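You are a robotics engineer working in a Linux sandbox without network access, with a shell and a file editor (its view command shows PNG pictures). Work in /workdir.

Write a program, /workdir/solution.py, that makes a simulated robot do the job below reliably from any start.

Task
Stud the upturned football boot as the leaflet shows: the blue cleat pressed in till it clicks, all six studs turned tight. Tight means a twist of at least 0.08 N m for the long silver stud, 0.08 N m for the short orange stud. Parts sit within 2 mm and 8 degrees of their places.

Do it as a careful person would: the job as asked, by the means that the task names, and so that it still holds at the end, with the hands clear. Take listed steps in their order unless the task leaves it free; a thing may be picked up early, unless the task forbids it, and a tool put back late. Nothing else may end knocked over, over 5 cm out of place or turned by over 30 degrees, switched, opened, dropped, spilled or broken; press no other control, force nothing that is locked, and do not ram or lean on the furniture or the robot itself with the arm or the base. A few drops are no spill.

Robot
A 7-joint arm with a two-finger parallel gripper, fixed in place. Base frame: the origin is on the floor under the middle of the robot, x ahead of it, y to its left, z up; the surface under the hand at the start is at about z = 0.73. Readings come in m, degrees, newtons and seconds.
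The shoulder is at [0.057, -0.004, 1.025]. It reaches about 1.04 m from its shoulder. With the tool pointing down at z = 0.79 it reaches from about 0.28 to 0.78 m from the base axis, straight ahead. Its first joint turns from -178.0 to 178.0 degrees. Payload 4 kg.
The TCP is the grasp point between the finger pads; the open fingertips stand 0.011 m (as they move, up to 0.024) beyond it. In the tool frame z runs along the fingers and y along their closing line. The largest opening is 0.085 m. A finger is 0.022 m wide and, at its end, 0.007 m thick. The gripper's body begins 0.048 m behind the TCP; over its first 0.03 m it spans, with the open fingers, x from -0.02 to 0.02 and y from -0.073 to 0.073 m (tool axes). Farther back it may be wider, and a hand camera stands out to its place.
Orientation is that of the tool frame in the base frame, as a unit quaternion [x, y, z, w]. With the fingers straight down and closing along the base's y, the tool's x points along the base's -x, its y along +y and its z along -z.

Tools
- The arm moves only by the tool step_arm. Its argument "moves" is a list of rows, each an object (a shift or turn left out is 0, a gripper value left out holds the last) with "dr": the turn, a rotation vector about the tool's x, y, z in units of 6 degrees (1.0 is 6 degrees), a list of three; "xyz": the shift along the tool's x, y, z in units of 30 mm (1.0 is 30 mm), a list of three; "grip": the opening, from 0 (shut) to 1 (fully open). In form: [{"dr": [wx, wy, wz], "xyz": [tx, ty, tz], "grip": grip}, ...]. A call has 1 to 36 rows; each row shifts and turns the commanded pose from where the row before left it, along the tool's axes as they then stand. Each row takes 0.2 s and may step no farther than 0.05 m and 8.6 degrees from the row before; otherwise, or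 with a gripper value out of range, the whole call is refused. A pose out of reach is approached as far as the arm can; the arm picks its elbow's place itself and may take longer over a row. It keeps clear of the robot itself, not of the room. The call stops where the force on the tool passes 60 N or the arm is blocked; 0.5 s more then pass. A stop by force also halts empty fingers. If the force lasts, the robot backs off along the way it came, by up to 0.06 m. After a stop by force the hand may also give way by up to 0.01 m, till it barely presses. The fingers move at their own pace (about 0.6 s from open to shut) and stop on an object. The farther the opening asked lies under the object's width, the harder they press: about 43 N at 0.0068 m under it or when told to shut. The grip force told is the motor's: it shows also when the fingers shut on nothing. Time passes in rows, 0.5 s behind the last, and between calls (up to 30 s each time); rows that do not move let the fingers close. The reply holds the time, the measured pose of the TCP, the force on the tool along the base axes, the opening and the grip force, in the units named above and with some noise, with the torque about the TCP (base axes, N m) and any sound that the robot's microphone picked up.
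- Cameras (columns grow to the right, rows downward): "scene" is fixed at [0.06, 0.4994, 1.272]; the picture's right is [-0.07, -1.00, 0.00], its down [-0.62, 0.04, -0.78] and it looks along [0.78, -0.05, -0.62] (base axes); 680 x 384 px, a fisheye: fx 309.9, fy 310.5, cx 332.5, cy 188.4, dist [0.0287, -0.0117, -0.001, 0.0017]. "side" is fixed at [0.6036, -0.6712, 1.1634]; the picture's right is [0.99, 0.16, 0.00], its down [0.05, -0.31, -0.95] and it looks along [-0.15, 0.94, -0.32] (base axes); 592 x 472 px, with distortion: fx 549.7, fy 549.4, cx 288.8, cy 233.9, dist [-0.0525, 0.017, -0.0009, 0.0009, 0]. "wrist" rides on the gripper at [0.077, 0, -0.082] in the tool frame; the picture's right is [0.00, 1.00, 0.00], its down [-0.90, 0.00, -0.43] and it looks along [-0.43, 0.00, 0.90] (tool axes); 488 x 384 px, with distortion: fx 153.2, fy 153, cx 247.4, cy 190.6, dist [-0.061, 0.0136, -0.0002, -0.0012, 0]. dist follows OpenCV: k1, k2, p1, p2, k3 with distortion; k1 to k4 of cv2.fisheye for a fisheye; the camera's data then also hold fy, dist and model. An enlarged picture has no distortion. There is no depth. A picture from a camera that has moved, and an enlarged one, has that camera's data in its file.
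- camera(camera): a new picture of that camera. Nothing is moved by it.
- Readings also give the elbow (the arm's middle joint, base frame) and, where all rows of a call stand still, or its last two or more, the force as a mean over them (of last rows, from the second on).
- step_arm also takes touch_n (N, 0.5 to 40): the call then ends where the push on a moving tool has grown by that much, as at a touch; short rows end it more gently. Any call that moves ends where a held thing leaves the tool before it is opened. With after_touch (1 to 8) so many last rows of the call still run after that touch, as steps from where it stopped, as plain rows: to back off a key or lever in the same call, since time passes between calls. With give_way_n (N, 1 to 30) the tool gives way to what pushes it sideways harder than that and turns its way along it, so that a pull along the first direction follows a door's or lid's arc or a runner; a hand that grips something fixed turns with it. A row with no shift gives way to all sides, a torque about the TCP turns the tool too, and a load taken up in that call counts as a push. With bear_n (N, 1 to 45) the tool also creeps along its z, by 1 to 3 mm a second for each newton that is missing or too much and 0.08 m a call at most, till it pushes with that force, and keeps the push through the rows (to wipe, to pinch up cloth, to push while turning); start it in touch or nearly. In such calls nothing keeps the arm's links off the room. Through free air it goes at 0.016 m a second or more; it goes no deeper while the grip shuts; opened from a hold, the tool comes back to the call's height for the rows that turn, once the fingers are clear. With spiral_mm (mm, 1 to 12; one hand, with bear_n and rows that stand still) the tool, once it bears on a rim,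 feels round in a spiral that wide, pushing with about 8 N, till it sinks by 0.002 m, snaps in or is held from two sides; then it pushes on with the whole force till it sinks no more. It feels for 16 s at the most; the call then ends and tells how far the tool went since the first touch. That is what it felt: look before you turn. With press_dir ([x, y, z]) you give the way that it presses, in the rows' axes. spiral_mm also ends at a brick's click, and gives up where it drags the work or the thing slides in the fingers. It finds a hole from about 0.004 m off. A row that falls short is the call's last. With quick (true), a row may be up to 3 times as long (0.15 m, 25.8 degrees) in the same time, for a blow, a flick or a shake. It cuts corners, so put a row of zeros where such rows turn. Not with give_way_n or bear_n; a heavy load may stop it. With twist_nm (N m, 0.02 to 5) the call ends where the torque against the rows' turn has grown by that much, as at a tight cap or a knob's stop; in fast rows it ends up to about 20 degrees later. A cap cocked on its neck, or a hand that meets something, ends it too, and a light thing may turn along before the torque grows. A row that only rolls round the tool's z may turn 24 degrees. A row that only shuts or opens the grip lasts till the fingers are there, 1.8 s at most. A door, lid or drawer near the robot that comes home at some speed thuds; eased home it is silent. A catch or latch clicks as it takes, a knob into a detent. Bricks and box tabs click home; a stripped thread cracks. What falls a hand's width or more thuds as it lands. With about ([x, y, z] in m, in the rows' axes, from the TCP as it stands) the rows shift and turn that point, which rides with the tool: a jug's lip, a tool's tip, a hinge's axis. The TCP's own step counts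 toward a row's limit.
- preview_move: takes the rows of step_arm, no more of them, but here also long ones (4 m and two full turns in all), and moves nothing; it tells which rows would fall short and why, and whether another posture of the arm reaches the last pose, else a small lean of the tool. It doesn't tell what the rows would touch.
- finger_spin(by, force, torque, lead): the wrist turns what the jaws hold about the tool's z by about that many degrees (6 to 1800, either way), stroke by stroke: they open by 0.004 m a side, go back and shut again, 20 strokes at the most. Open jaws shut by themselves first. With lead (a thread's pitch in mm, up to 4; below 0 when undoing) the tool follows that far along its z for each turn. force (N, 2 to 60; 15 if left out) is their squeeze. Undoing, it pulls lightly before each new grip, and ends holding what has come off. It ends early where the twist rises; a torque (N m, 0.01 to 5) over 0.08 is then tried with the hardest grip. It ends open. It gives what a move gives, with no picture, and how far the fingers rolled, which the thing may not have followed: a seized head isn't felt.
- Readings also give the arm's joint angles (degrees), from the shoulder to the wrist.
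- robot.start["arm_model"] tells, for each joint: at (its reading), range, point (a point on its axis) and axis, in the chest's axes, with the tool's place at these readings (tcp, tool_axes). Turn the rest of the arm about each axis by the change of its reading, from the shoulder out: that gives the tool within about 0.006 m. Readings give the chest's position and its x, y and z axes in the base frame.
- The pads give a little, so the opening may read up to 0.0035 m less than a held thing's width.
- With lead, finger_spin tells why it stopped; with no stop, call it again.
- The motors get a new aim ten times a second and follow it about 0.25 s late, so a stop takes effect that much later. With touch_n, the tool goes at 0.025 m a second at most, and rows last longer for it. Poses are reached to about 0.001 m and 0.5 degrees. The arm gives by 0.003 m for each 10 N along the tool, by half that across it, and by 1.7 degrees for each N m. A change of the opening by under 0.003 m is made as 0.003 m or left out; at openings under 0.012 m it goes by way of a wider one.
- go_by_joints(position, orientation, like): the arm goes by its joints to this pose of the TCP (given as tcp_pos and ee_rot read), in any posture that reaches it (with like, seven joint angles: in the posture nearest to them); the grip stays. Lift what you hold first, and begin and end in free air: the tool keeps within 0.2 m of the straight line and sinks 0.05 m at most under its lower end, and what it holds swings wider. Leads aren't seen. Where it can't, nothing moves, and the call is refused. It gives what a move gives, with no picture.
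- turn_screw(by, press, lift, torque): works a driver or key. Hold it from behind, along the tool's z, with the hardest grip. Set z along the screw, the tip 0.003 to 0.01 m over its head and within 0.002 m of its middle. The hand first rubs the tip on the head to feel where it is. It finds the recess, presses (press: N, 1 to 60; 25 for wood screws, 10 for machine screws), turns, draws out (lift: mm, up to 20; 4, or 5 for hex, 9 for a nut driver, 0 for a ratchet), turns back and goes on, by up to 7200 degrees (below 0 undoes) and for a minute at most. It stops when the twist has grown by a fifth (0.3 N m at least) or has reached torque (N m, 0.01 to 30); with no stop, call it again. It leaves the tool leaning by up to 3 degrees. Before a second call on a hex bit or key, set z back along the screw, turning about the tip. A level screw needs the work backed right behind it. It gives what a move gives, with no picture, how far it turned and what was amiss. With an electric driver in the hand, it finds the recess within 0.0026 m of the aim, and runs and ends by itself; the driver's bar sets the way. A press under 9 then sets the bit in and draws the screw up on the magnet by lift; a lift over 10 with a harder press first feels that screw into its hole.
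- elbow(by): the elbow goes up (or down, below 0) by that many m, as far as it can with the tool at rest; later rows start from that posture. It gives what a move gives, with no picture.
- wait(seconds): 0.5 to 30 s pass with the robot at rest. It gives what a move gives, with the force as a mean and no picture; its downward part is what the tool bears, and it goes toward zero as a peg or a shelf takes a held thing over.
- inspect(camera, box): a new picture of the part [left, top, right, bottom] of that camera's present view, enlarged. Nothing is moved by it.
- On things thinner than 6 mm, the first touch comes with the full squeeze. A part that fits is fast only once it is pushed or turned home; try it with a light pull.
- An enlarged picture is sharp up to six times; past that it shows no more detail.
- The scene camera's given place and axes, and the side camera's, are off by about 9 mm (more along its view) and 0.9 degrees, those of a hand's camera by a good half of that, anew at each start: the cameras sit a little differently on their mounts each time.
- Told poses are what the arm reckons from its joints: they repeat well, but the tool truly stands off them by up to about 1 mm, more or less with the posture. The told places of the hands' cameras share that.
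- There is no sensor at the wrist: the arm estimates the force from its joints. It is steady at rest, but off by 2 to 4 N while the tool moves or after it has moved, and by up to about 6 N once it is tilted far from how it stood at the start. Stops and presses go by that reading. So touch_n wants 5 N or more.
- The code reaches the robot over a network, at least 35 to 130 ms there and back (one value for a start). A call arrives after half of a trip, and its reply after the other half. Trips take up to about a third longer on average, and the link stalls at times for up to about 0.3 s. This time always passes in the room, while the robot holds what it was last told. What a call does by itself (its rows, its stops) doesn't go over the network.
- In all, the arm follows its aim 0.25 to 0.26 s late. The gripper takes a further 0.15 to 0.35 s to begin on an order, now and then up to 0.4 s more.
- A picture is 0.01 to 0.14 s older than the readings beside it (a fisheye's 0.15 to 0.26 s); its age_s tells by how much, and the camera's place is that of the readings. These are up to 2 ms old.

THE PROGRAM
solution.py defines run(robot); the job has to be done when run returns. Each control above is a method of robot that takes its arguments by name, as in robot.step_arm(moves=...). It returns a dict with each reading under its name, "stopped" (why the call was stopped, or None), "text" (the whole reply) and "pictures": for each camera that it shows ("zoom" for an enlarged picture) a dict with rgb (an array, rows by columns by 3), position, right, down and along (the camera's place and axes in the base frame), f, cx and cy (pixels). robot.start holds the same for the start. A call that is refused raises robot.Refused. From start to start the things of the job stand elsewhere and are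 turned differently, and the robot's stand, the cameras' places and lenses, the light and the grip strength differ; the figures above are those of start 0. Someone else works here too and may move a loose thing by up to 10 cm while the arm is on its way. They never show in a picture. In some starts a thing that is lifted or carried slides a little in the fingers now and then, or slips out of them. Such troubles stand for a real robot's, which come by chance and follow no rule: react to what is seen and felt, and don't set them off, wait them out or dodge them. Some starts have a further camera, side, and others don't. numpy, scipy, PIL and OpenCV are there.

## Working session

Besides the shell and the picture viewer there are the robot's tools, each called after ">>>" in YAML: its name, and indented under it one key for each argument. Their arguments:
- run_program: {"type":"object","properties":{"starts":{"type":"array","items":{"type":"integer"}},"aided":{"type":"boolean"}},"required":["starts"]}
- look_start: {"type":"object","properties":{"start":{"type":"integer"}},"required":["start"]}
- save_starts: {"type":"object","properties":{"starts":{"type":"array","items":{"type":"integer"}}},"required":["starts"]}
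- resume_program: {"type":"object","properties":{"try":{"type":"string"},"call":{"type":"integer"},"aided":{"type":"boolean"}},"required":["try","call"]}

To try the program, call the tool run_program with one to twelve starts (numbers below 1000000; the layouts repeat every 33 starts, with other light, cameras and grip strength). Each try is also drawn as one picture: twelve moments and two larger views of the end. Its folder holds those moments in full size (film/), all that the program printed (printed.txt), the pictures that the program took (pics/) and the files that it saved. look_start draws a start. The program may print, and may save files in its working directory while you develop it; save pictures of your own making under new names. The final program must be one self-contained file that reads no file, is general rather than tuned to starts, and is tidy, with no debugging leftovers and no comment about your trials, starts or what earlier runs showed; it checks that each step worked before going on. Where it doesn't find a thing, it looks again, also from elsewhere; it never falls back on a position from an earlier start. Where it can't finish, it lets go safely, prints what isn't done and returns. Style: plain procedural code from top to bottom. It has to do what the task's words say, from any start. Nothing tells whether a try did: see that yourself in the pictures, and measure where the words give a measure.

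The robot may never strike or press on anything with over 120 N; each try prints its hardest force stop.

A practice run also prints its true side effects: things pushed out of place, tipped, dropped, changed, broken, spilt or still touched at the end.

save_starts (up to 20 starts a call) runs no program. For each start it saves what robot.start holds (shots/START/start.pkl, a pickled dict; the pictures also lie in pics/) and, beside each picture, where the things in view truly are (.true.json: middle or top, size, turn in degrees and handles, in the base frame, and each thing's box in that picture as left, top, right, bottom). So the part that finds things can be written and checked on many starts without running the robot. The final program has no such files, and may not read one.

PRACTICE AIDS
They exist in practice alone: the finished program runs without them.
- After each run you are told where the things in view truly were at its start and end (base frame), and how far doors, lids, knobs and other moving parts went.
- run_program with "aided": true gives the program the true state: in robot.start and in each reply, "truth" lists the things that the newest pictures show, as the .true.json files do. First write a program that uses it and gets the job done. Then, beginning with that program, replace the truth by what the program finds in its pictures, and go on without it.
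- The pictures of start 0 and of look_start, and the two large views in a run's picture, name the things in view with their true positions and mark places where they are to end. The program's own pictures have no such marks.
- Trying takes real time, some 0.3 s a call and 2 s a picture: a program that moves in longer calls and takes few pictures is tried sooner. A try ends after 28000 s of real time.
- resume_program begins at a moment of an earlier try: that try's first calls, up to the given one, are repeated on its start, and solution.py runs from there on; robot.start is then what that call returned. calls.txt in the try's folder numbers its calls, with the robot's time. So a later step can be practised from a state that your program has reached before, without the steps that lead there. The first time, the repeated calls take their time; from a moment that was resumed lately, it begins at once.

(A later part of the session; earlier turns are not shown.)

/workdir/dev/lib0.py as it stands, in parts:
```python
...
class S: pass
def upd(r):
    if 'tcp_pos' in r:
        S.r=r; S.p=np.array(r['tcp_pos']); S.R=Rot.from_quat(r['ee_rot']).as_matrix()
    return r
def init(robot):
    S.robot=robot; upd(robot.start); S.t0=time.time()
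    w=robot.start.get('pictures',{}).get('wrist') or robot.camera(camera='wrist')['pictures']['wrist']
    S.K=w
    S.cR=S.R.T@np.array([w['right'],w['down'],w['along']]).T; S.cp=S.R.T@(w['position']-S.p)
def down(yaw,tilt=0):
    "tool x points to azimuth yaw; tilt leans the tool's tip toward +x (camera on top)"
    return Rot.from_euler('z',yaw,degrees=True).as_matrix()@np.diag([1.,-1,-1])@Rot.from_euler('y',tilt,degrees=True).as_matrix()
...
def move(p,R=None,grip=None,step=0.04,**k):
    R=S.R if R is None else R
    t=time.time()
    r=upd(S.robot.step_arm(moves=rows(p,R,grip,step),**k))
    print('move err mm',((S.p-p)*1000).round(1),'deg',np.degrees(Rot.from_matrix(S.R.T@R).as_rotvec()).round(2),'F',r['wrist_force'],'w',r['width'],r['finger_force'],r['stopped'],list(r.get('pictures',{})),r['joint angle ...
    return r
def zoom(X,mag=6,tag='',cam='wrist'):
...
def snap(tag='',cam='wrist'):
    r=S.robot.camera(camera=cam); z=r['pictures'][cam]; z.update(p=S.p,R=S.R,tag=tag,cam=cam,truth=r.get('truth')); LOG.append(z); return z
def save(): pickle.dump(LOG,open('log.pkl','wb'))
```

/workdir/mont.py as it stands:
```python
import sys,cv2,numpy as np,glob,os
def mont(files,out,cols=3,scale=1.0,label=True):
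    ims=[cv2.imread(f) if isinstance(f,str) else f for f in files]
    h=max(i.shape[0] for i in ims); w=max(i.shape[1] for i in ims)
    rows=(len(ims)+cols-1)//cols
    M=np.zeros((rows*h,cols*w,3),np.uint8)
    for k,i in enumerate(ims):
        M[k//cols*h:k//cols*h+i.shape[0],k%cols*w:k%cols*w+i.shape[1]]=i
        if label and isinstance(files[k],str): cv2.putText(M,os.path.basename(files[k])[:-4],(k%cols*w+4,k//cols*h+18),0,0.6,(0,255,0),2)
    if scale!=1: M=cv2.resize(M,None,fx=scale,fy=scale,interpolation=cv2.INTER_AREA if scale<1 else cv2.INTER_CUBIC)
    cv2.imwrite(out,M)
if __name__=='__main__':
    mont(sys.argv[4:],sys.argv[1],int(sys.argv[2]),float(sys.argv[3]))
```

```bash
cd /workdir; ls runs/004_start0; grep -v '^zoom' runs/004_start0/printed.txt | head -28; python3 mont.py v/a.png 4 0.85 runs/004_start0/pics/*zoom*.png
```

```text
calls.txt
film
film.png
log.pkl
pics
printed.txt
solution.py
[ 0.07643745  0.00053745 -0.08135427] [[-1.50019700e-03 -9.02762192e-01 -4.30195336e-01]
 [ 9.99999803e-01 -1.86219248e-03  2.04663591e-04]
 [-1.09699961e-03 -4.30192476e-01  9.02763591e-01]]
move err mm [-0.3 -0.6 -0.3] deg [ 0.17  0.19 -0.08] F [-1.7, 1.6, 1.7] w 0.0851 0.0 None [] [-45.8, 52.0, -95.6, 92.5, 51.6, 92.6, 175.2] t 2.0 real 0.8
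time_s: 2.0
tcp_pos: [0.4797, -0.0006, 0.9997]
ee_rot: [-0.382, 0.924, 0.002, 0.001]
wrist_force: [-1.7, 1.6, 1.7]
wrist_torque: [-0.33, -0.21, -0.12]
width: 0.0851
finger_force: 0.0
joint angles: [-45.8, 52.0, -95.6, 92.5, 51.6, 92.6, 175.2]
elbow: [0.2801, -0.2439, 1.289]
joints allow a turn about the tool's z of: [360.0, -10.0]
chest position: [0.0, 0.0002, 1.0249]
chest axes: [[1.0, 0.0, 0.0], [0.0, 1.0, 0.0], [0.0, 0.0, 1.0]]
move err mm [ 0.4  1.3 -0.6] deg [ 0.03 -0.36  0.13] F [-1.6, 1.3, 2.0] w 0.0851 0.1 None [] [-22.7, 56.3, -93.1, 67.3, 59.2, 105.2, 175.5] t 3.6 real 0.7
move err mm [0.  0.5 1.1] deg [-0.11  0.26 -0.03] F [-1.8, 2.2, 3.3] w 0.0851 0.1 None [] [-44.4, 58.1, -104.9, 91.6, 59.6, 86.6, 170.2] t 4.8 real 0.5
move err mm [-62.7 -14.6 -15. ] deg [ -6.34  10.51 -45.83] F [-2.0, 3.0, 0.2] w 0.0851 0.0 None [] [-28.6, 76.8, -128.9, 84.7, 80.6, 117.4, 175.6] t 6.5 real 0.9
move err mm [-84.  -26.5 -14.7] deg [ -9.22   8.77 -75.81] F [-1.9, 2.9, 0.5] w 0.0851 0.0 None [] [-28.6, 76.7, -128.7, 84.7, 80.6, 117.4, 175.5] t 7.5 real 0.5
move err mm [-27.7 -82.7 -18.3] deg [  7.39  29.95 -77.  ] F [-1.7, 2.6, 0.1] w 0.0851 0.1 None [] [-28.5, 76.7, -128.7, 84.9, 80.5, 117.3, 175.2] t 8.5 real 0.4
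move err mm [80.6 57.7 60.6] deg [  6.86  29.37 -76.4 ] F [-0.9, 2.2, 0.6] w 0.0851 0.0 None [] [-28.5, 76.6, -128.6, 85.6, 80.7, 117.3, 175.3] t 9.5 real 0.4
move err mm [ 80.5 103.   60.8] deg [  18.96    3.11 -164.51] F [-0.4, 2.8, 0.7] w 0.0851 0.1 None [] [-28.6, 76.6, -128.6, 85.8, 80.6, 117.3, 175.1] t 10.5 real 0.4
move err mm [164.6 189.  118.8] deg [  67.68    9.21 -151.14] F [-1.5, 2.8, 0.6] w 0.0851 0.1 None [] [-28.8, 76.6, -128.6, 86.8, 80.5, 117.3, 175.5] t 11.5 real 0.5
move err mm [-0.1  0.8 -0.8] deg [-0.14 -0.15 -0.11] F [-1.2, 2.3, 3.5] w 0.0851 0.0 None [] [-63.3, 61.7, -91.9, 90.6, 39.3, 79.9, 63.5] t 16.3 real 2.4
move err mm [1.1 0.5 0.6] deg [ 0.02 -0.37 -0.06] F [-2.0, 1.6, 0.0] w 0.0851 0.1 None [] [-48.7, 49.2, -53.0, 120.5, 61.5, 18.2, -0.4] t 18.7 real 1.1
move err mm [-0.1 -1.1 -0.7] deg [-0.31 -0.14 -0.14] F [-3.0, 1.9, 1.3] w 0.0851 0.2 None [] [-54.2, 60.1, -61.4, 103.2, 53.7, 34.6, 17.9] t 20.1 real 0.6
move err mm [0.3 1.  0.1] deg [-0.07  0.36  0.13] F [-1.8, 1.6, 1.1] w 0.0851 0.1 None [] [-52.2, 66.4, -64.0, 87.5, 51.1, 44.8, 27.7] t 21.5 real 0.6
```

View /workdir/v/a.png

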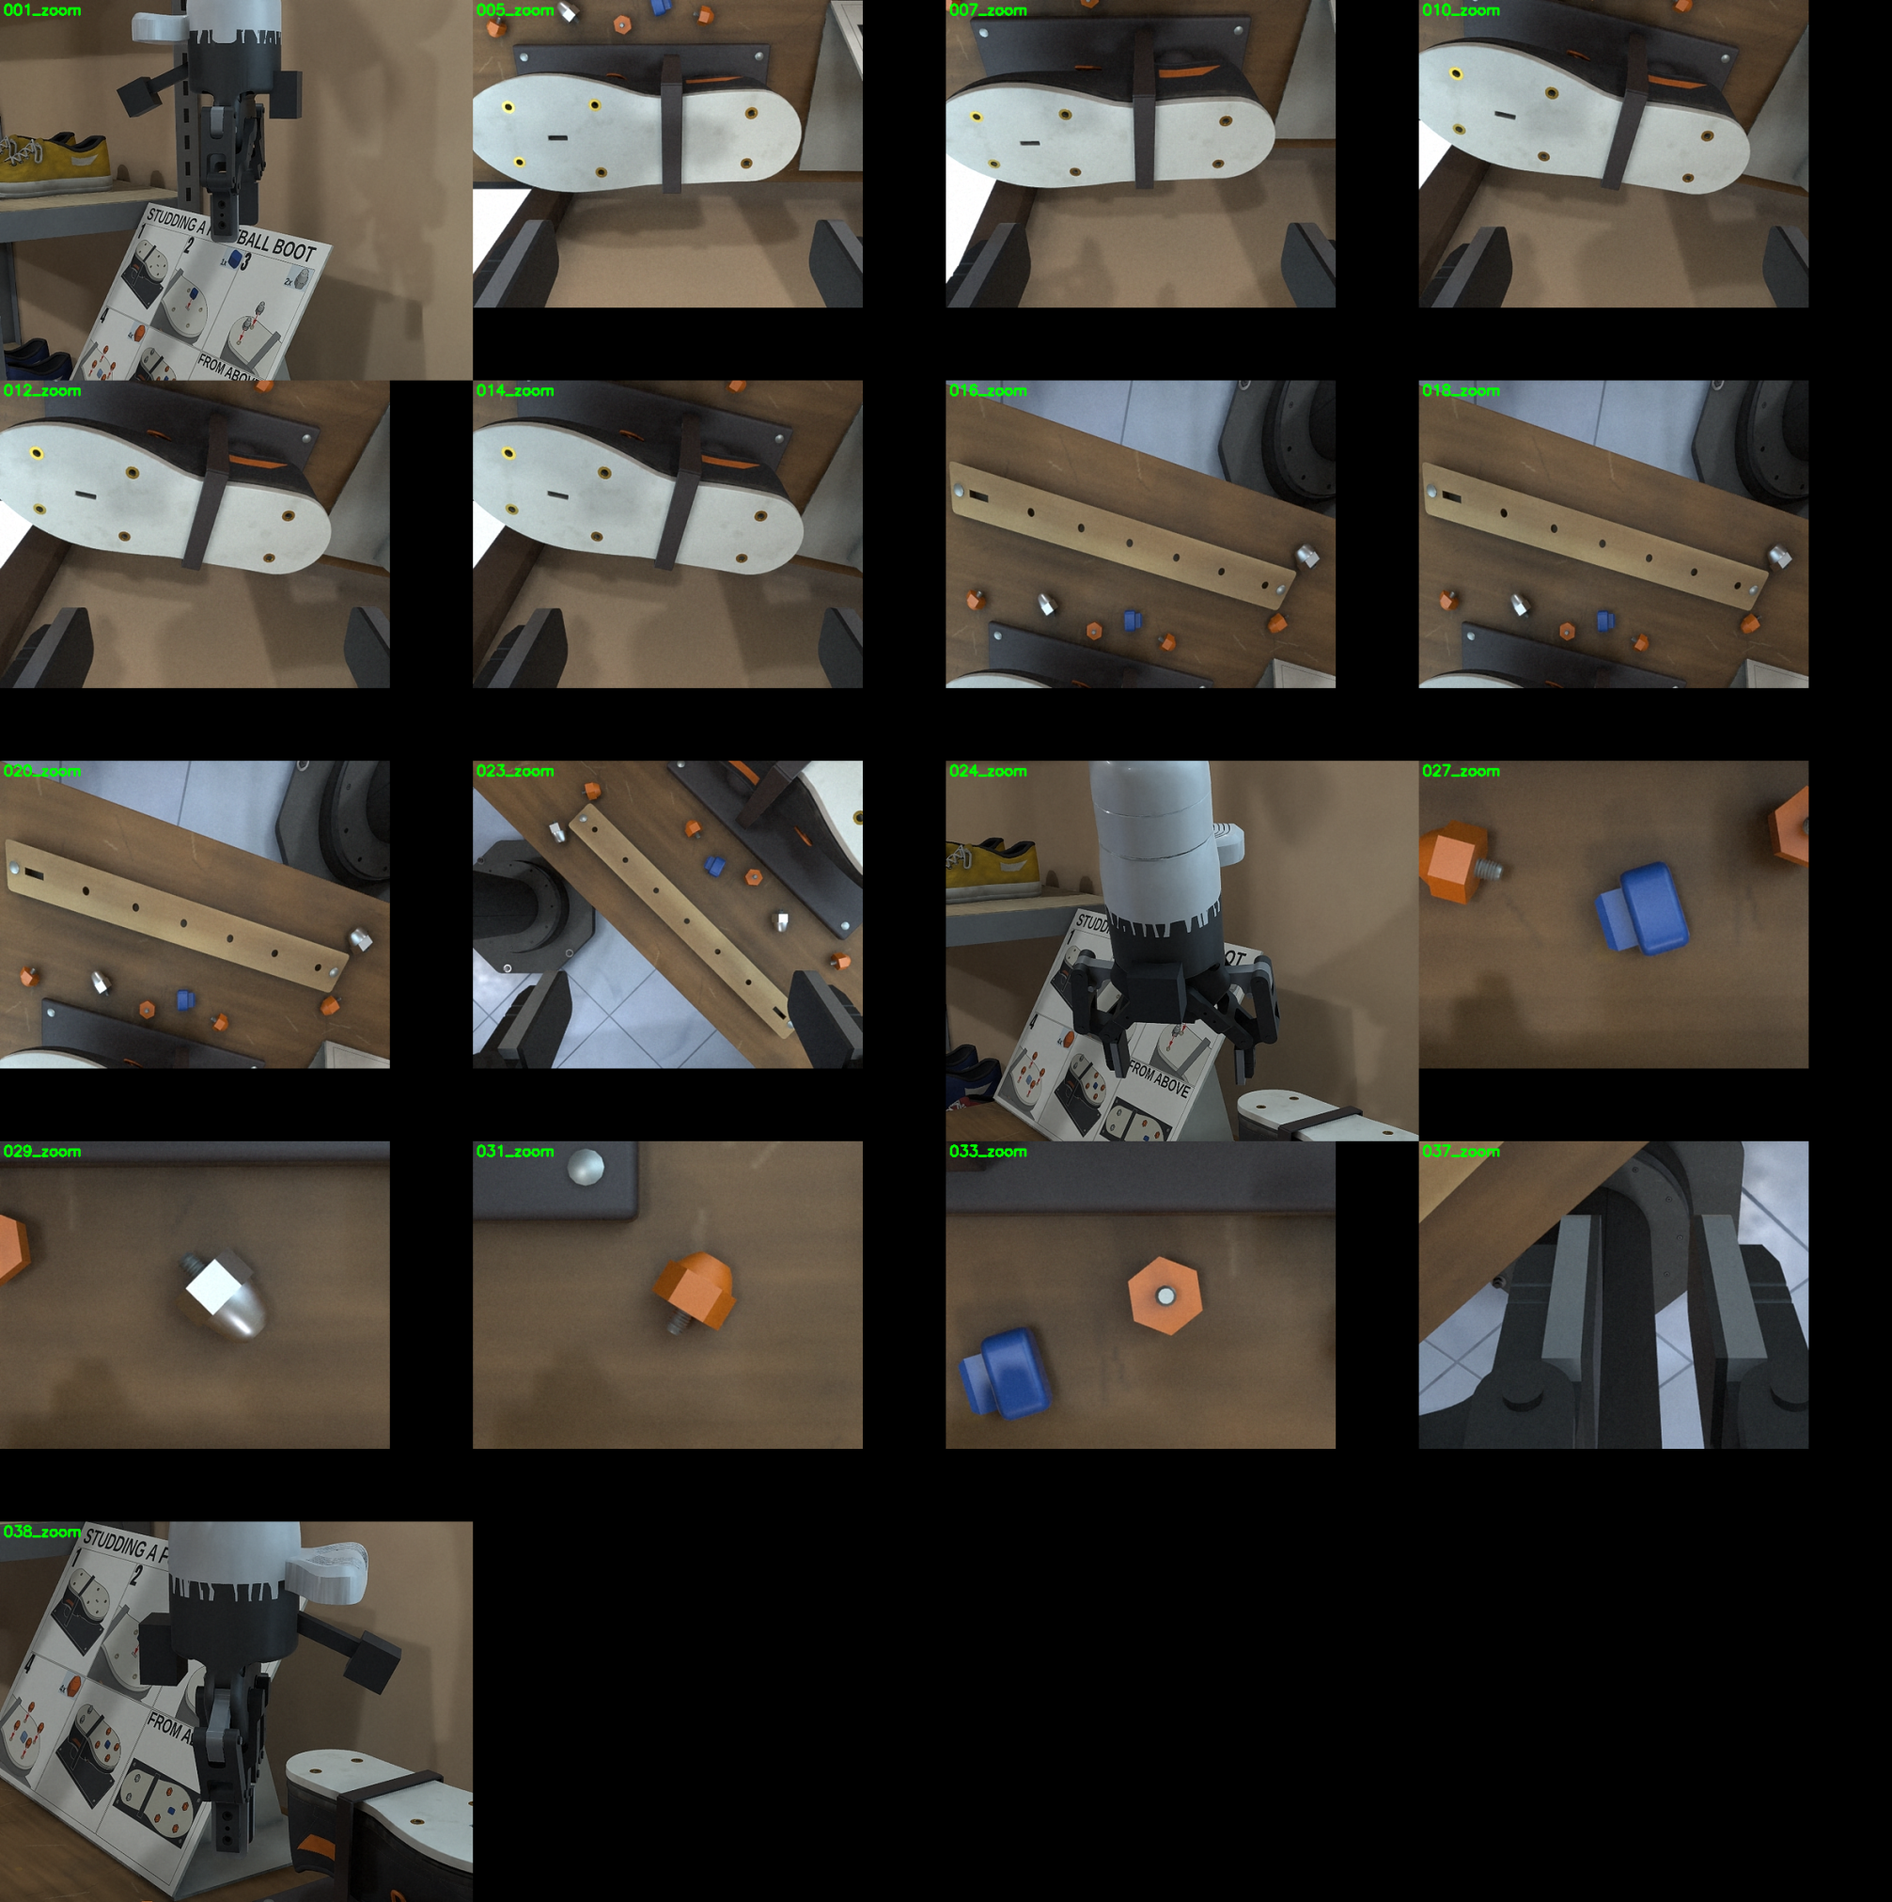

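```bash
cd /workdir; python3 -c "
from mont import mont
import cv2
ims=[]
for s in range(12,33):
    im=cv2.imread(f'shots/{s}/pics/000_side.png')[70:]; cv2.putText(im,str(s),(5,35),0,1.2,(0,255,0),3); ims.append(im)
mont(ims,'v/a.png',5,0.62)"; python3 -c "
import pickle,numpy as np
np.set_printoptions(precision=4,suppress=True)
from scipy.spatial.transform import Rotation as Rot
for s in range(0,33,2):
    d=pickle.load(open(f'/workdir/shots/{s}/start.pkl','rb')); w=d['pictures']['wrist']
    R=Rot.from_quat(d['ee_rot']).as_matrix()
    print(s,R.T@(w['position']-d['tcp_pos']),R.T@w['along'],R.T@w['right'],w['cx'],w['cy'],w['fy'],w['dist'][:2])
"
```

```text
0 [ 0.0764  0.0005 -0.0814] [-0.4302  0.0002  0.9028] [-0.0015  1.     -0.0011] 247.4 190.6 153.0 [-0.061   0.0136]
2 [ 0.0766  0.0001 -0.0813] [-0.4296  0.0017  0.9031] [-0.0002  1.     -0.002 ] 247.4 190.6 153.0 [-0.061   0.0136]
4 [ 0.0763  0.0004 -0.0815] [-0.4297 -0.0005  0.9029] [-0.0019  1.     -0.0003] 247.4 190.6 153.0 [-0.061   0.0136]
6 [ 0.0768  0.0003 -0.0812] [-0.4311 -0.0007  0.9023] [0.0001 1.     0.0009] 247.4 190.6 153.0 [-0.061   0.0136]
8 [ 0.0765  0.0001 -0.0811] [-0.4304 -0.001   0.9026] [0.     1.     0.0012] 247.4 190.6 153.0 [-0.061   0.0136]
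10 [ 0.0764  0.     -0.0814] [-0.43   -0.002   0.9029] [0.     1.     0.0022] 247.4 190.6 153.0 [-0.061   0.0136]
12 [ 0.0765  0.0003 -0.0812] [-0.43    0.0008  0.9029] [-0.0009  1.     -0.0013] 247.4 190.6 153.0 [-0.061   0.0136]
14 [ 0.0767  0.0005 -0.0815] [-0.4308 -0.0006  0.9024] [-0.0003  1.      0.0005] 247.4 190.6 153.0 [-0.061   0.0136]
16 [ 0.0766  0.0004 -0.0814] [-0.4314  0.0023  0.9021] [ 0.0017  1.     -0.0018] 247.4 190.6 153.0 [-0.061   0.0136]
18 [ 0.0769  0.0002 -0.0811] [-0.4301 -0.0002  0.9028] [-0.0003  1.      0.0001] 247.4 190.6 153.0 [-0.061   0.0136]
20 [ 0.0765  0.0007 -0.0814] [-0.4305 -0.0022  0.9027] [0.0004 1.     0.0026] 247.4 190.6 153.0 [-0.061   0.0136]
22 [ 0.0766  0.0005 -0.0814] [-0.4312  0.0006  0.9023] [-0.0004  1.     -0.0009] 247.4 190.6 153.0 [-0.061   0.0136]
24 [ 0.0766  0.0003 -0.0815] [-0.4311  0.001   0.9023] [ 0.0019  1.     -0.0002] 247.4 190.6 153.0 [-0.061   0.0136]
26 [ 0.0765  0.0004 -0.0814] [-0.43   -0.0002  0.9028] [0.0007 1.     0.0004] 247.4 190.6 153.0 [-0.061   0.0136]
28 [ 0.0764  0.0003 -0.0814] [-0.4278  0.0005  0.9039] [-0.0005  1.     -0.0008] 247.4 190.6 153.0 [-0.061   0.0136]
30 [ 0.0766  0.0003 -0.0815] [-0.4319  0.      0.9019] [-0.0013  1.     -0.0006] 247.4 190.6 153.0 [-0.061   0.0136]
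32 [ 0.0766  0.0003 -0.0815] [-0.4315  0.001   0.9021] [ 0.0009  1.     -0.0006] 247.4 190.6 153.0 [-0.061   0.0136]
```

View /workdir/v/a.png

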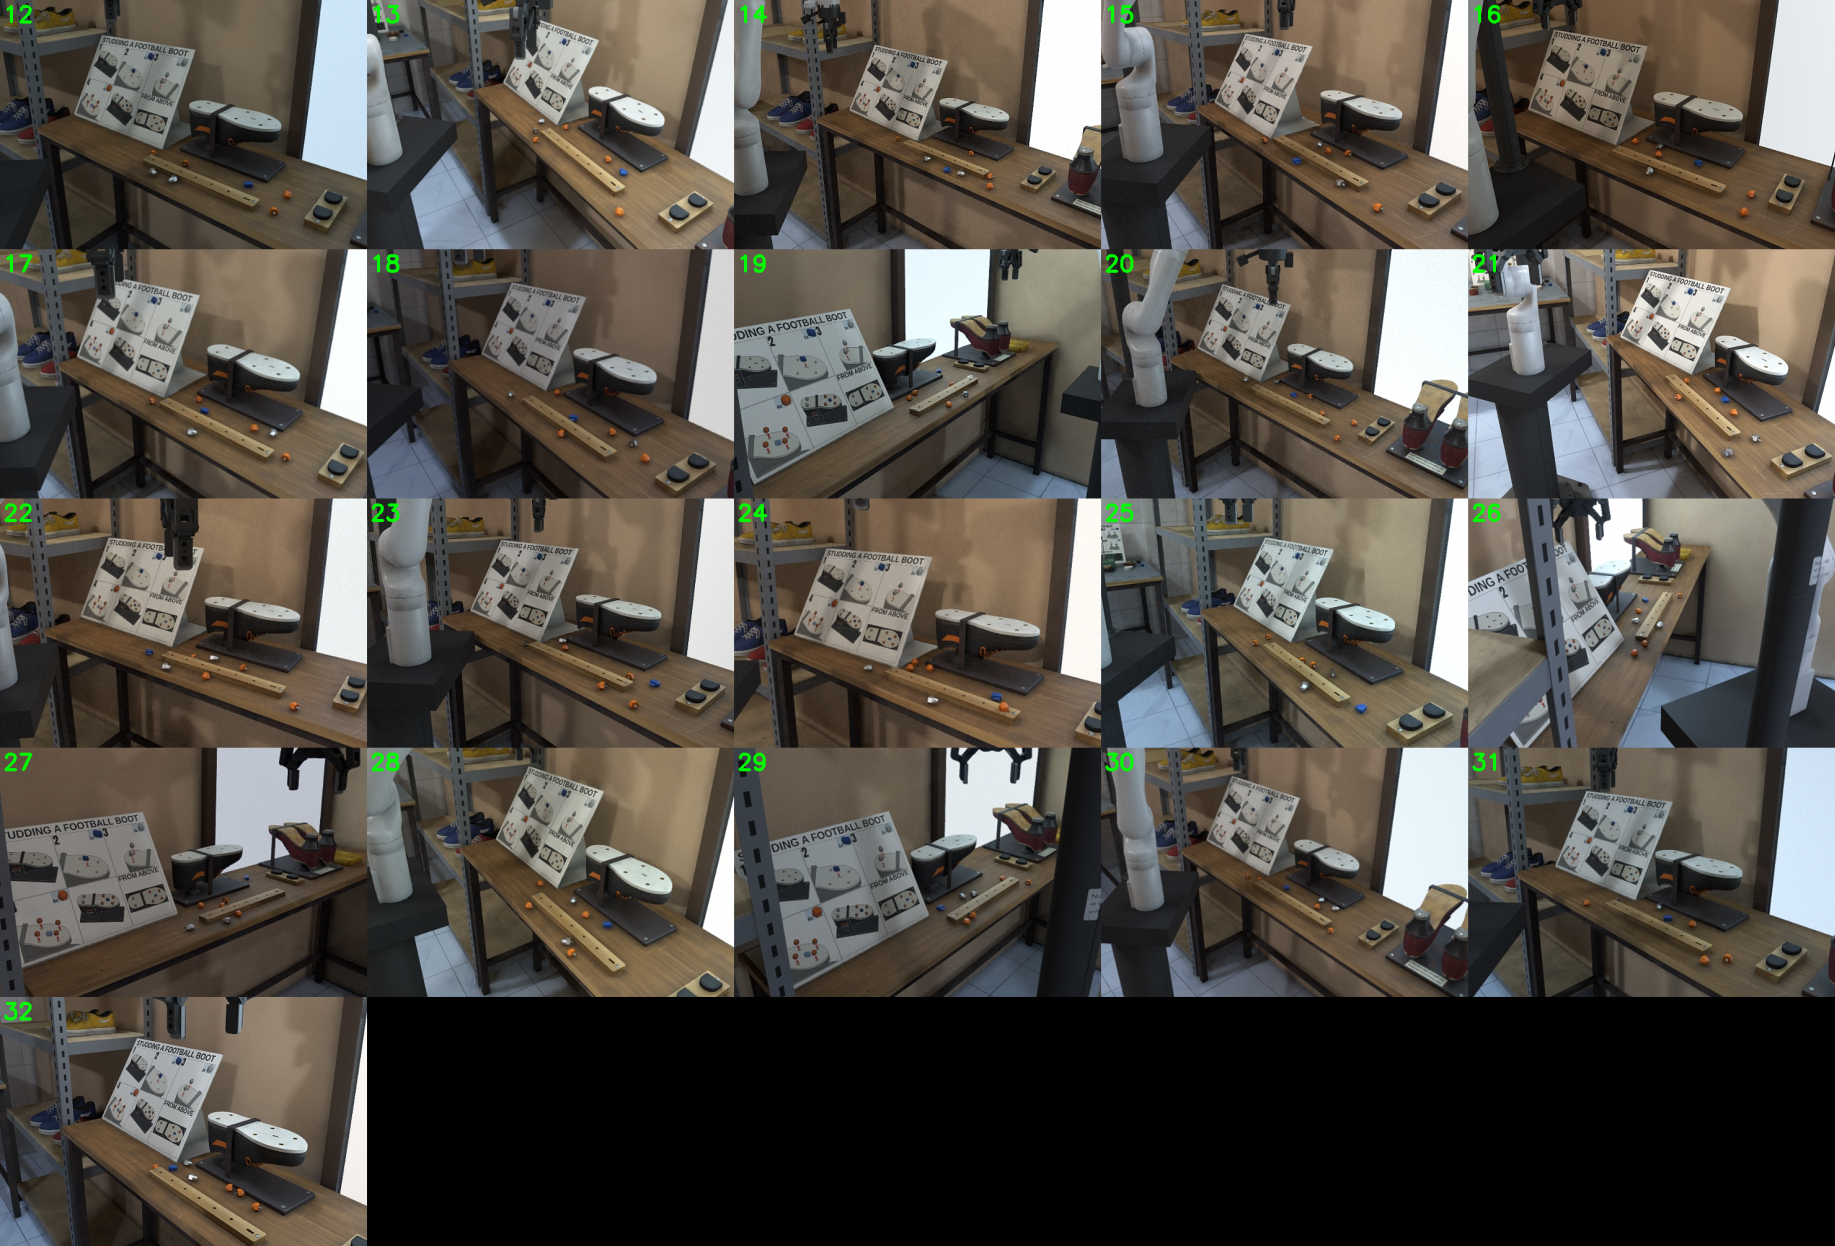

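```bash
cd /workdir; cat > dev/kin0.py <<'E'
ARM=dict(at=[-37.19, 26.83, -69.56, 89.35, 25.44, 81.51, 145.83], range= [[-175.0, 175.0], [-126.0, 126.0], [-175.0, 175.0], [2.0, 145.0], [-175.0, 175.0], [-117.0, 117.0], [-175.0, 175.0]], point= [[0.06, 0.0, -0.1284], [0.0567, -0.0043, 0.0], [0.1285, -0.0668, 0.1877], [0.2013, -0.1192, 0.3782], [0.369, 0.0015, 0.3501], [0.4556, 0.0605, 0.3345], [0.4558, 0.0603, 0.167]], axis= [[0.0, 0.0, 1.0], [0.6045, 0.7966, 0.0], [-0.3596, 0.2728, -0.8923], [-0.4551, 0.7836, 0.423], [-0.8186, -0.555, 0.1475], [-0.5614, 0.8275, -0.0021], [-0.0014, 0.0016, 1.0]], tcp= [0.456, 0.0601, 0.025], tool_axes= [[-1.0, 0.0002, -0.0014], [0.0002, 1.0, -0.0016], [0.0014, -0.0016, -1.0]])
from scipy.optimize import least_squares
def fk(q):
    R=np.eye(3); t=np.array([0,0,1.0249])
    for a,p,d in zip(np.array(ARM['axis']),np.array(ARM['point']),np.radians(np.array(q)-ARM['at'])):
        Q=cv2.Rodrigues(a*d)[0]; t=t+R@(p-Q@p); R=R@Q
    return t+R@ARM['tcp'],R@np.array(ARM['tool_axes']).T
def ik(p,R):
    az=np.degrees(np.arctan2(p[1],p[0]-.06)); y=np.degrees(np.arctan2(R[0,1],-R[1,1]))
    q0=np.array([az,30,0,80,0,70,np.clip((y-az+180)%360-180,-170,170)])
    def f(q):
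        a,B=fk(q); return np.r_[(a-p)*1000,Rot.from_matrix(B@R.T).as_rotvec()*300,q[2]*.01]
    rg=np.array(ARM['range']); s=least_squares(f,q0,bounds=(rg[:,0]+2,rg[:,1]-2))
    return s.x,np.linalg.norm(s.fun[:6])
def jump(p,R):
    q,e=ik(np.array(p),R); t=time.time()
    try: r=upd(S.robot.go_by_joints(position=list(map(float,p)),orientation=Rot.from_matrix(R).as_quat().tolist(),like=q.tolist()))
    except S.robot.Refused as x:
        print('refused',x,q.round(),e); return
    print('jump err mm',((S.p-p)*1000).round(1),'deg',np.degrees(Rot.from_matrix(S.R.T@R).as_rotvec()).round(2),q.round(),round(e,1),r['joint angles'],r['stopped'],'t',r['time_s'],'real %.1f'%(time.time()-t))
def aim(X,yaw,tilt,d):
    R=down(yaw,tilt); c=np.array(X)-d*(R@S.cR[:,2]); return c-R@S.cp,R
def wait(t=.5):
    return upd(S.robot.wait(seconds=t))
E
cat > dev/t2.py <<'E'
def run(robot):
    init(robot)
    jump([0.38,-0.1,1.1],down(0))
    for k in range(3): wait(); print(S.p,S.r['ee_rot'])
    T=np.array([0.45,-0.08,0.95]); R=down(0)
    for k in range(4): move(T,R)
    for k in range(3): upd(robot.step_arm(moves=[{}])); print('zero',S.p,S.r['ee_rot'])
    for k in range(5): upd(robot.step_arm(moves=[{'xyz':[0.01,0,0]}])); print('0.3mm',S.p,S.r['ee_rot'])
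    for k in range(5): upd(robot.step_arm(moves=[{'xyz':[-0.01,0,0]}])); print('-0.3mm',S.p,S.r['ee_rot'])
    K=[0.49,-0.02,0.74]
    for yaw,tilt,d in ((45,25,.3),(45,55,.3),(90,25,.3),(0,25,.3),(-45,25,.3),(-90,5,.3),(-135,5,.3),(-135,-15,.3),(-45,45,.3)):
        move(*aim(K,yaw,tilt,d)); wait(); zoom(K,2.4,'rack')
        zoom([0.42,0.05,0.74],6,'rack');zoom([0.55,-0.085,0.74],6,'rack')
        if tilt in(25,-15): snap('over')
    B=[0.60,0.12,0.86]
    for yaw,tilt in ((-45,25),(-90,5),(-135,0),(0,30),(45,40)):
        move(*aim(B,yaw,tilt,0.29)); wait(); zoom(B,2.8,'boot'); zoom([0.65,0.06,0.86],6,'boot'); zoom([0.54,0.17,0.86],6,'boot')
    save()
E
cat dev/lib0.py dev/kin0.py dev/t2.py | sed "s/^    print('zoom'.*//" > solution.py
```

```text
(no output)
```

>>> run_program:
  starts: [0]
  aided: true

```text
start 0: the program ran to its end; ended at 83 s after 96 calls; force stops 0; side effects: none; picture: runs/005_start0/film.png
truly, at the start (base frame, m): blue centre cleat middle [0.533, 0.033, 0.736], turned 62.0 degrees; long silver stud middle [0.364, 0.071, 0.738], turned -160.0 degrees; long silver stud middle [0.605, -0.027, 0.738], turned -90.0 degrees; short orange stud middle [0.4, 0.115, 0.738], turned 12.0 degrees; short orange stud middle [0.668, -0.071, 0.738], turned 13.0 degrees; short orange stud middle [0.575, 0.019, 0.74], turned -156.0 degrees; short orange stud middle [0.512, 0.072, 0.738], turned 119.0 degrees; boot leaflet middle [0.334, 0.368, 0.863], turned -45.0 degrees
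truly, at the end (base frame, m): blue centre cleat middle [0.533, 0.033, 0.736], turned 62.0 degrees; long silver stud middle [0.364, 0.071, 0.738], turned -160.0 degrees; long silver stud middle [0.605, -0.027, 0.738], turned -90.0 degrees; short orange stud middle [0.4, 0.115, 0.738], turned 12.0 degrees; short orange stud middle [0.668, -0.071, 0.738], turned 13.0 degrees; short orange stud middle [0.575, 0.019, 0.74], turned -156.0 degrees; short orange stud middle [0.512, 0.072, 0.738], turned 119.0 degrees; black heel tip middle [0.783, -0.151, 0.745], turned 45.0 degrees; boot leaflet middle [0.334, 0.368, 0.863], turned -45.0 degrees; black heel tip middle [0.736, -0.197, 0.745], turned 45.0 degrees
1.0, -0.001, -0.001, 0.001]
-0.3mm [ 0.4517 -0.0804  0.95  ] [1.0, -0.001, -0.001, 0.001]
-0.3mm [ 0.4507 -0.0804  0.9502] [1.0, -0.001, -0.001, 0.001]
-0.3mm [ 0.4507 -0.0804  0.9501] [1.0, -0.001, -0.001, 0.001]
-0.3mm [ 0.4507 -0.0804  0.9501] [1.0, -0.001, -0.001, 0.001]
-0.3mm [ 0.4496 -0.0803  0.9499] [1.0, -0.001, -0.001, 0.001]
move err mm [0.5 0.3 0.6] deg [ 0.11 -0.17  0.33] F [-1.7, 0.5, 1.2] w 0.0851 0.1 None [] [-53.5, 19.9, -38.1, 116.8, -17.2, 36.6, 76.6] t 28.2 real 1.0
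move err mm [ 0.   0.2 -0.7] deg [ 0.23 -0.31  0.26] F [-2.0, 1.0, 2.5] w 0.0851 0.1 None [] [-100.2, 53.5, -59.1, 127.6, -24.1, 28.2, 119.3] t 31.6 real 0.7
move err mm [ 0.1 -0.1 -0.3] deg [-0.4  -0.24 -0.09] F [-1.6, 1.7, 2.2] w 0.0851 0.1 None [] [-51.8, 38.2, -46.5, 93.2, 2.2, 63.9, 99.8] t 35.2 real 0.9
move err mm [-0.1 -0.6 -0.2] deg [ 0.   -0.07  0.  ] F [-1.9, -0.4, 1.7] w 0.0851 0.0 None [] [-15.1, 7.4, -11.6, 129.4, -0.7, 18.3, 4.6] t 40.3 real 1.5
move err mm [-0.4  0.5  0.2] deg [-0.27 -0.13 -0.1 ] F [-0.6, -1.5, 0.3] w 0.0851 0.1 None [] [41.7, 14.8, 30.5, 120.9, 24.2, 34.8, -76.6] t 44.6 real 1.0
move err mm [-0.3 -0.2 -0.2] deg [ 0.26 -0.27 -0.39] F [-1.7, 1.5, 1.4] w 0.0851 0.1 None [] [17.9, 25.1, 30.8, 99.9, -8.7, 57.8, -75.4] t 48.5 real 0.9
move err mm [-0.3 -0.5  0.5] deg [ 0.02  0.17 -0.18] F [-1.1, 1.6, 0.2] w 0.0851 0.0 None [] [25.6, 25.9, 42.0, 101.8, -14.6, 61.8, -114.1] t 52.0 real 1.0
move err mm [-0.8 -0.3 -0.5] deg [ 0.45 -0.15  0.11] F [-0.8, 3.6, 1.9] w 0.0851 0.0 None [] [-2.0, 17.0, 30.4, 119.6, -32.3, 47.1, -81.2] t 55.0 real 0.6
move err mm [ 0.5 -0.4  0. ] deg [ 0.1  -0.06 -0.15] F [-0.7, -1.6, 0.7] w 0.0851 0.1 None [] [73.8, 25.1, 38.5, 133.9, 58.4, 35.3, -135.5] t 60.2 real 1.4
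move err mm [-0.1  0.7  0. ] deg [ 0.14 -0.21  0.21] F [-2.5, -0.5, -1.1] w 0.0851 0.2 None [] [36.2, 25.7, 11.2, 79.3, 20.5, 68.5, -77.7] t 63.8 real 0.9
move err mm [-0.1  0.2  0.7] deg [-0.08  0.38 -0.08] F [-2.8, 2.4, 1.3] w 0.0851 0.1 None [] [19.4, 34.6, 16.1, 59.4, -4.5, 87.5, -96.0] t 67.5 real 0.9
move err mm [-0.1 -0.2 -0.5] deg [-0.26  0.02 -0.44] F [1.4, 1.2, 1.7] w 0.0851 0.1 None [] [24.0, 29.5, 25.3, 70.2, -12.1, 82.7, -135.4] t 71.0 real 1.0
move err mm [-0.7  0.6  0.3] deg [-0.01 -0.27  0.47] F [-0.3, -0.6, -1.1] w 0.0851 0.1 None [] [21.5, 9.7, 2.2, 105.0, 15.3, 37.7, -28.9] t 76.9 real 1.7
move err mm [0.5 0.5 1. ] deg [-0.23 -0.09 -0.03] F [-1.4, 2.0, 0.8] w 0.0851 0.1 None [] [-48.2, 17.2, -44.4, 109.5, -33.0, 37.0, 75.7] t 81.1 real 1.3
```

```bash
cd /workdir; head -22 runs/005_start0/printed.txt; python3 -c "
import pickle
from mont import mont
L=pickle.load(open('runs/005_start0/log.pkl','rb'))
print([(i,z['tag'],round(z['f'])) for i,z in enumerate(L)])
mont([L[i]['rgb'][...,::-1] for i in (0,1,2,3,23,24,25,29,33,34,35,39)],'v/a.png',4,0.9)"
```

```text
jump err mm [-0.1 -0.5 -0.3] deg [ 0.11  0.11 -0.11] [-18.   3.  -0.  93.  -0.  84.  18.] 0.0 [-25.2, 3.5, -8.2, 93.1, 0.6, 83.6, 16.8] None t 7.3 real 3.0
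[ 0.38   -0.1003  1.0997] [1.0, -0.001, -0.001, 0.001]
[ 0.38   -0.1003  1.0997] [1.0, -0.001, -0.001, 0.001]
[ 0.38   -0.1003  1.0997] [1.0, -0.001, -0.001, 0.001]
move err mm [0.4 0.5 0.4] deg [ 0.11  0.23 -0.11] F [-2.4, 1.3, 1.4] w 0.0851 0.0 None [] [-18.9, 18.7, -9.5, 103.0, 3.7, 58.8, 7.8] t 12.5 real 0.7
move err mm [-0.1  0.6  0. ] deg [-0.34 -0.34  0.34] F [-2.4, 0.3, 0.6] w 0.0851 0.0 None [] [-19.6, 18.4, -9.8, 103.7, 3.1, 57.9, 9.0] t 13.3 real 0.7
move err mm [-0.1 -0.4  0.3] deg [ 0.11  0.11 -0.11] F [-2.5, 1.0, 1.9] w 0.0851 0.0 None [] [-19.0, 18.6, -9.5, 103.2, 3.7, 58.5, 8.0] t 14.2 real 0.4
move err mm [-0.3 -0.3  0. ] deg [ 0.11  0.23 -0.11] F [-2.7, 0.8, 2.1] w 0.0851 0.1 None [] [-19.0, 18.6, -9.5, 103.3, 3.7, 58.5, 8.0] t 15.1 real 0.4
zero [ 0.4497 -0.0803  0.95  ] [1.0, -0.001, -0.001, 0.001]
zero [ 0.4497 -0.0804  0.95  ] [1.0, -0.001, -0.001, 0.001]
zero [ 0.4497 -0.0804  0.95  ] [1.0, -0.001, -0.001, 0.001]
0.3mm [ 0.4497 -0.0804  0.95  ] [1.0, -0.001, -0.001, 0.001]
0.3mm [ 0.4508 -0.0805  0.9502] [1.0, -0.001, -0.001, 0.001]
0.3mm [ 0.4507 -0.0805  0.9501] [1.0, -0.001, -0.001, 0.001]
0.3mm [ 0.4507 -0.0805  0.9502] [1.0, -0.001, -0.001, 0.001]
0.3mm [ 0.4518 -0.0804  0.9501] [1.0, -0.001, -0.001, 0.001]
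-0.3mm [ 0.4517 -0.0804  0.95  ] [1.0, -0.001, -0.001, 0.001]
-0.3mm [ 0.4507 -0.0804  0.9502] [1.0, -0.001, -0.001, 0.001]
-0.3mm [ 0.4507 -0.0804  0.9501] [1.0, -0.001, -0.001, 0.001]
-0.3mm [ 0.4507 -0.0804  0.9501] [1.0, -0.001, -0.001, 0.001]
-0.3mm [ 0.4496 -0.0803  0.9499] [1.0, -0.001, -0.001, 0.001]
move err mm [0.5 0.3 0.6] deg [ 0.11 -0.17  0.33] F [-1.7, 0.5, 1.2] w 0.0851 0.1 None [] [-53.5, 19.9, -38.1, 116.8, -17.2, 36.6, 76.6] t 28.2 real 1.0
[(0, 'rack', 353), (1, 'rack', 897), (2, 'rack', 897), (3, 'over', 153), (4, 'rack', 353), (5, 'rack', 898), (6, 'rack', 897), (7, 'rack', 353), (8, 'rack', 897), (9, 'rack', 898), (10, 'over', 153), (11, 'rack', 353), (12, 'rack', 897), (13, 'rack', 897), (14, 'over', 153), (15, 'rack', 353), (16, 'rack', 896), (17, 'rack', 899), (18, 'over', 153), (19, 'rack', 353), (20, 'rack', 898), (21, 'rack', 900), (22, 'rack', 353), (23, 'rack', 892), (24, 'rack', 900), (25, 'rack', 353), (26, 'rack', 895), (27, 'rack', 900), (28, 'over', 153), (29, 'rack', 353), (30, 'rack', 893), (31, 'rack', 903), (32, 'boot', 416), (33, 'boot', 902), (34, 'boot', 902), (35, 'boot', 416), (36, 'boot', 901), (37, 'boot', 900), (38, 'boot', 416), (39, 'boot', 903), (40, 'boot', 897), (41, 'boot', 416), (42, 'boot', 900), (43, 'boot', 902), (44, 'boot', 416), (45, 'boot', 898), (46, 'boot', 903)]
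```

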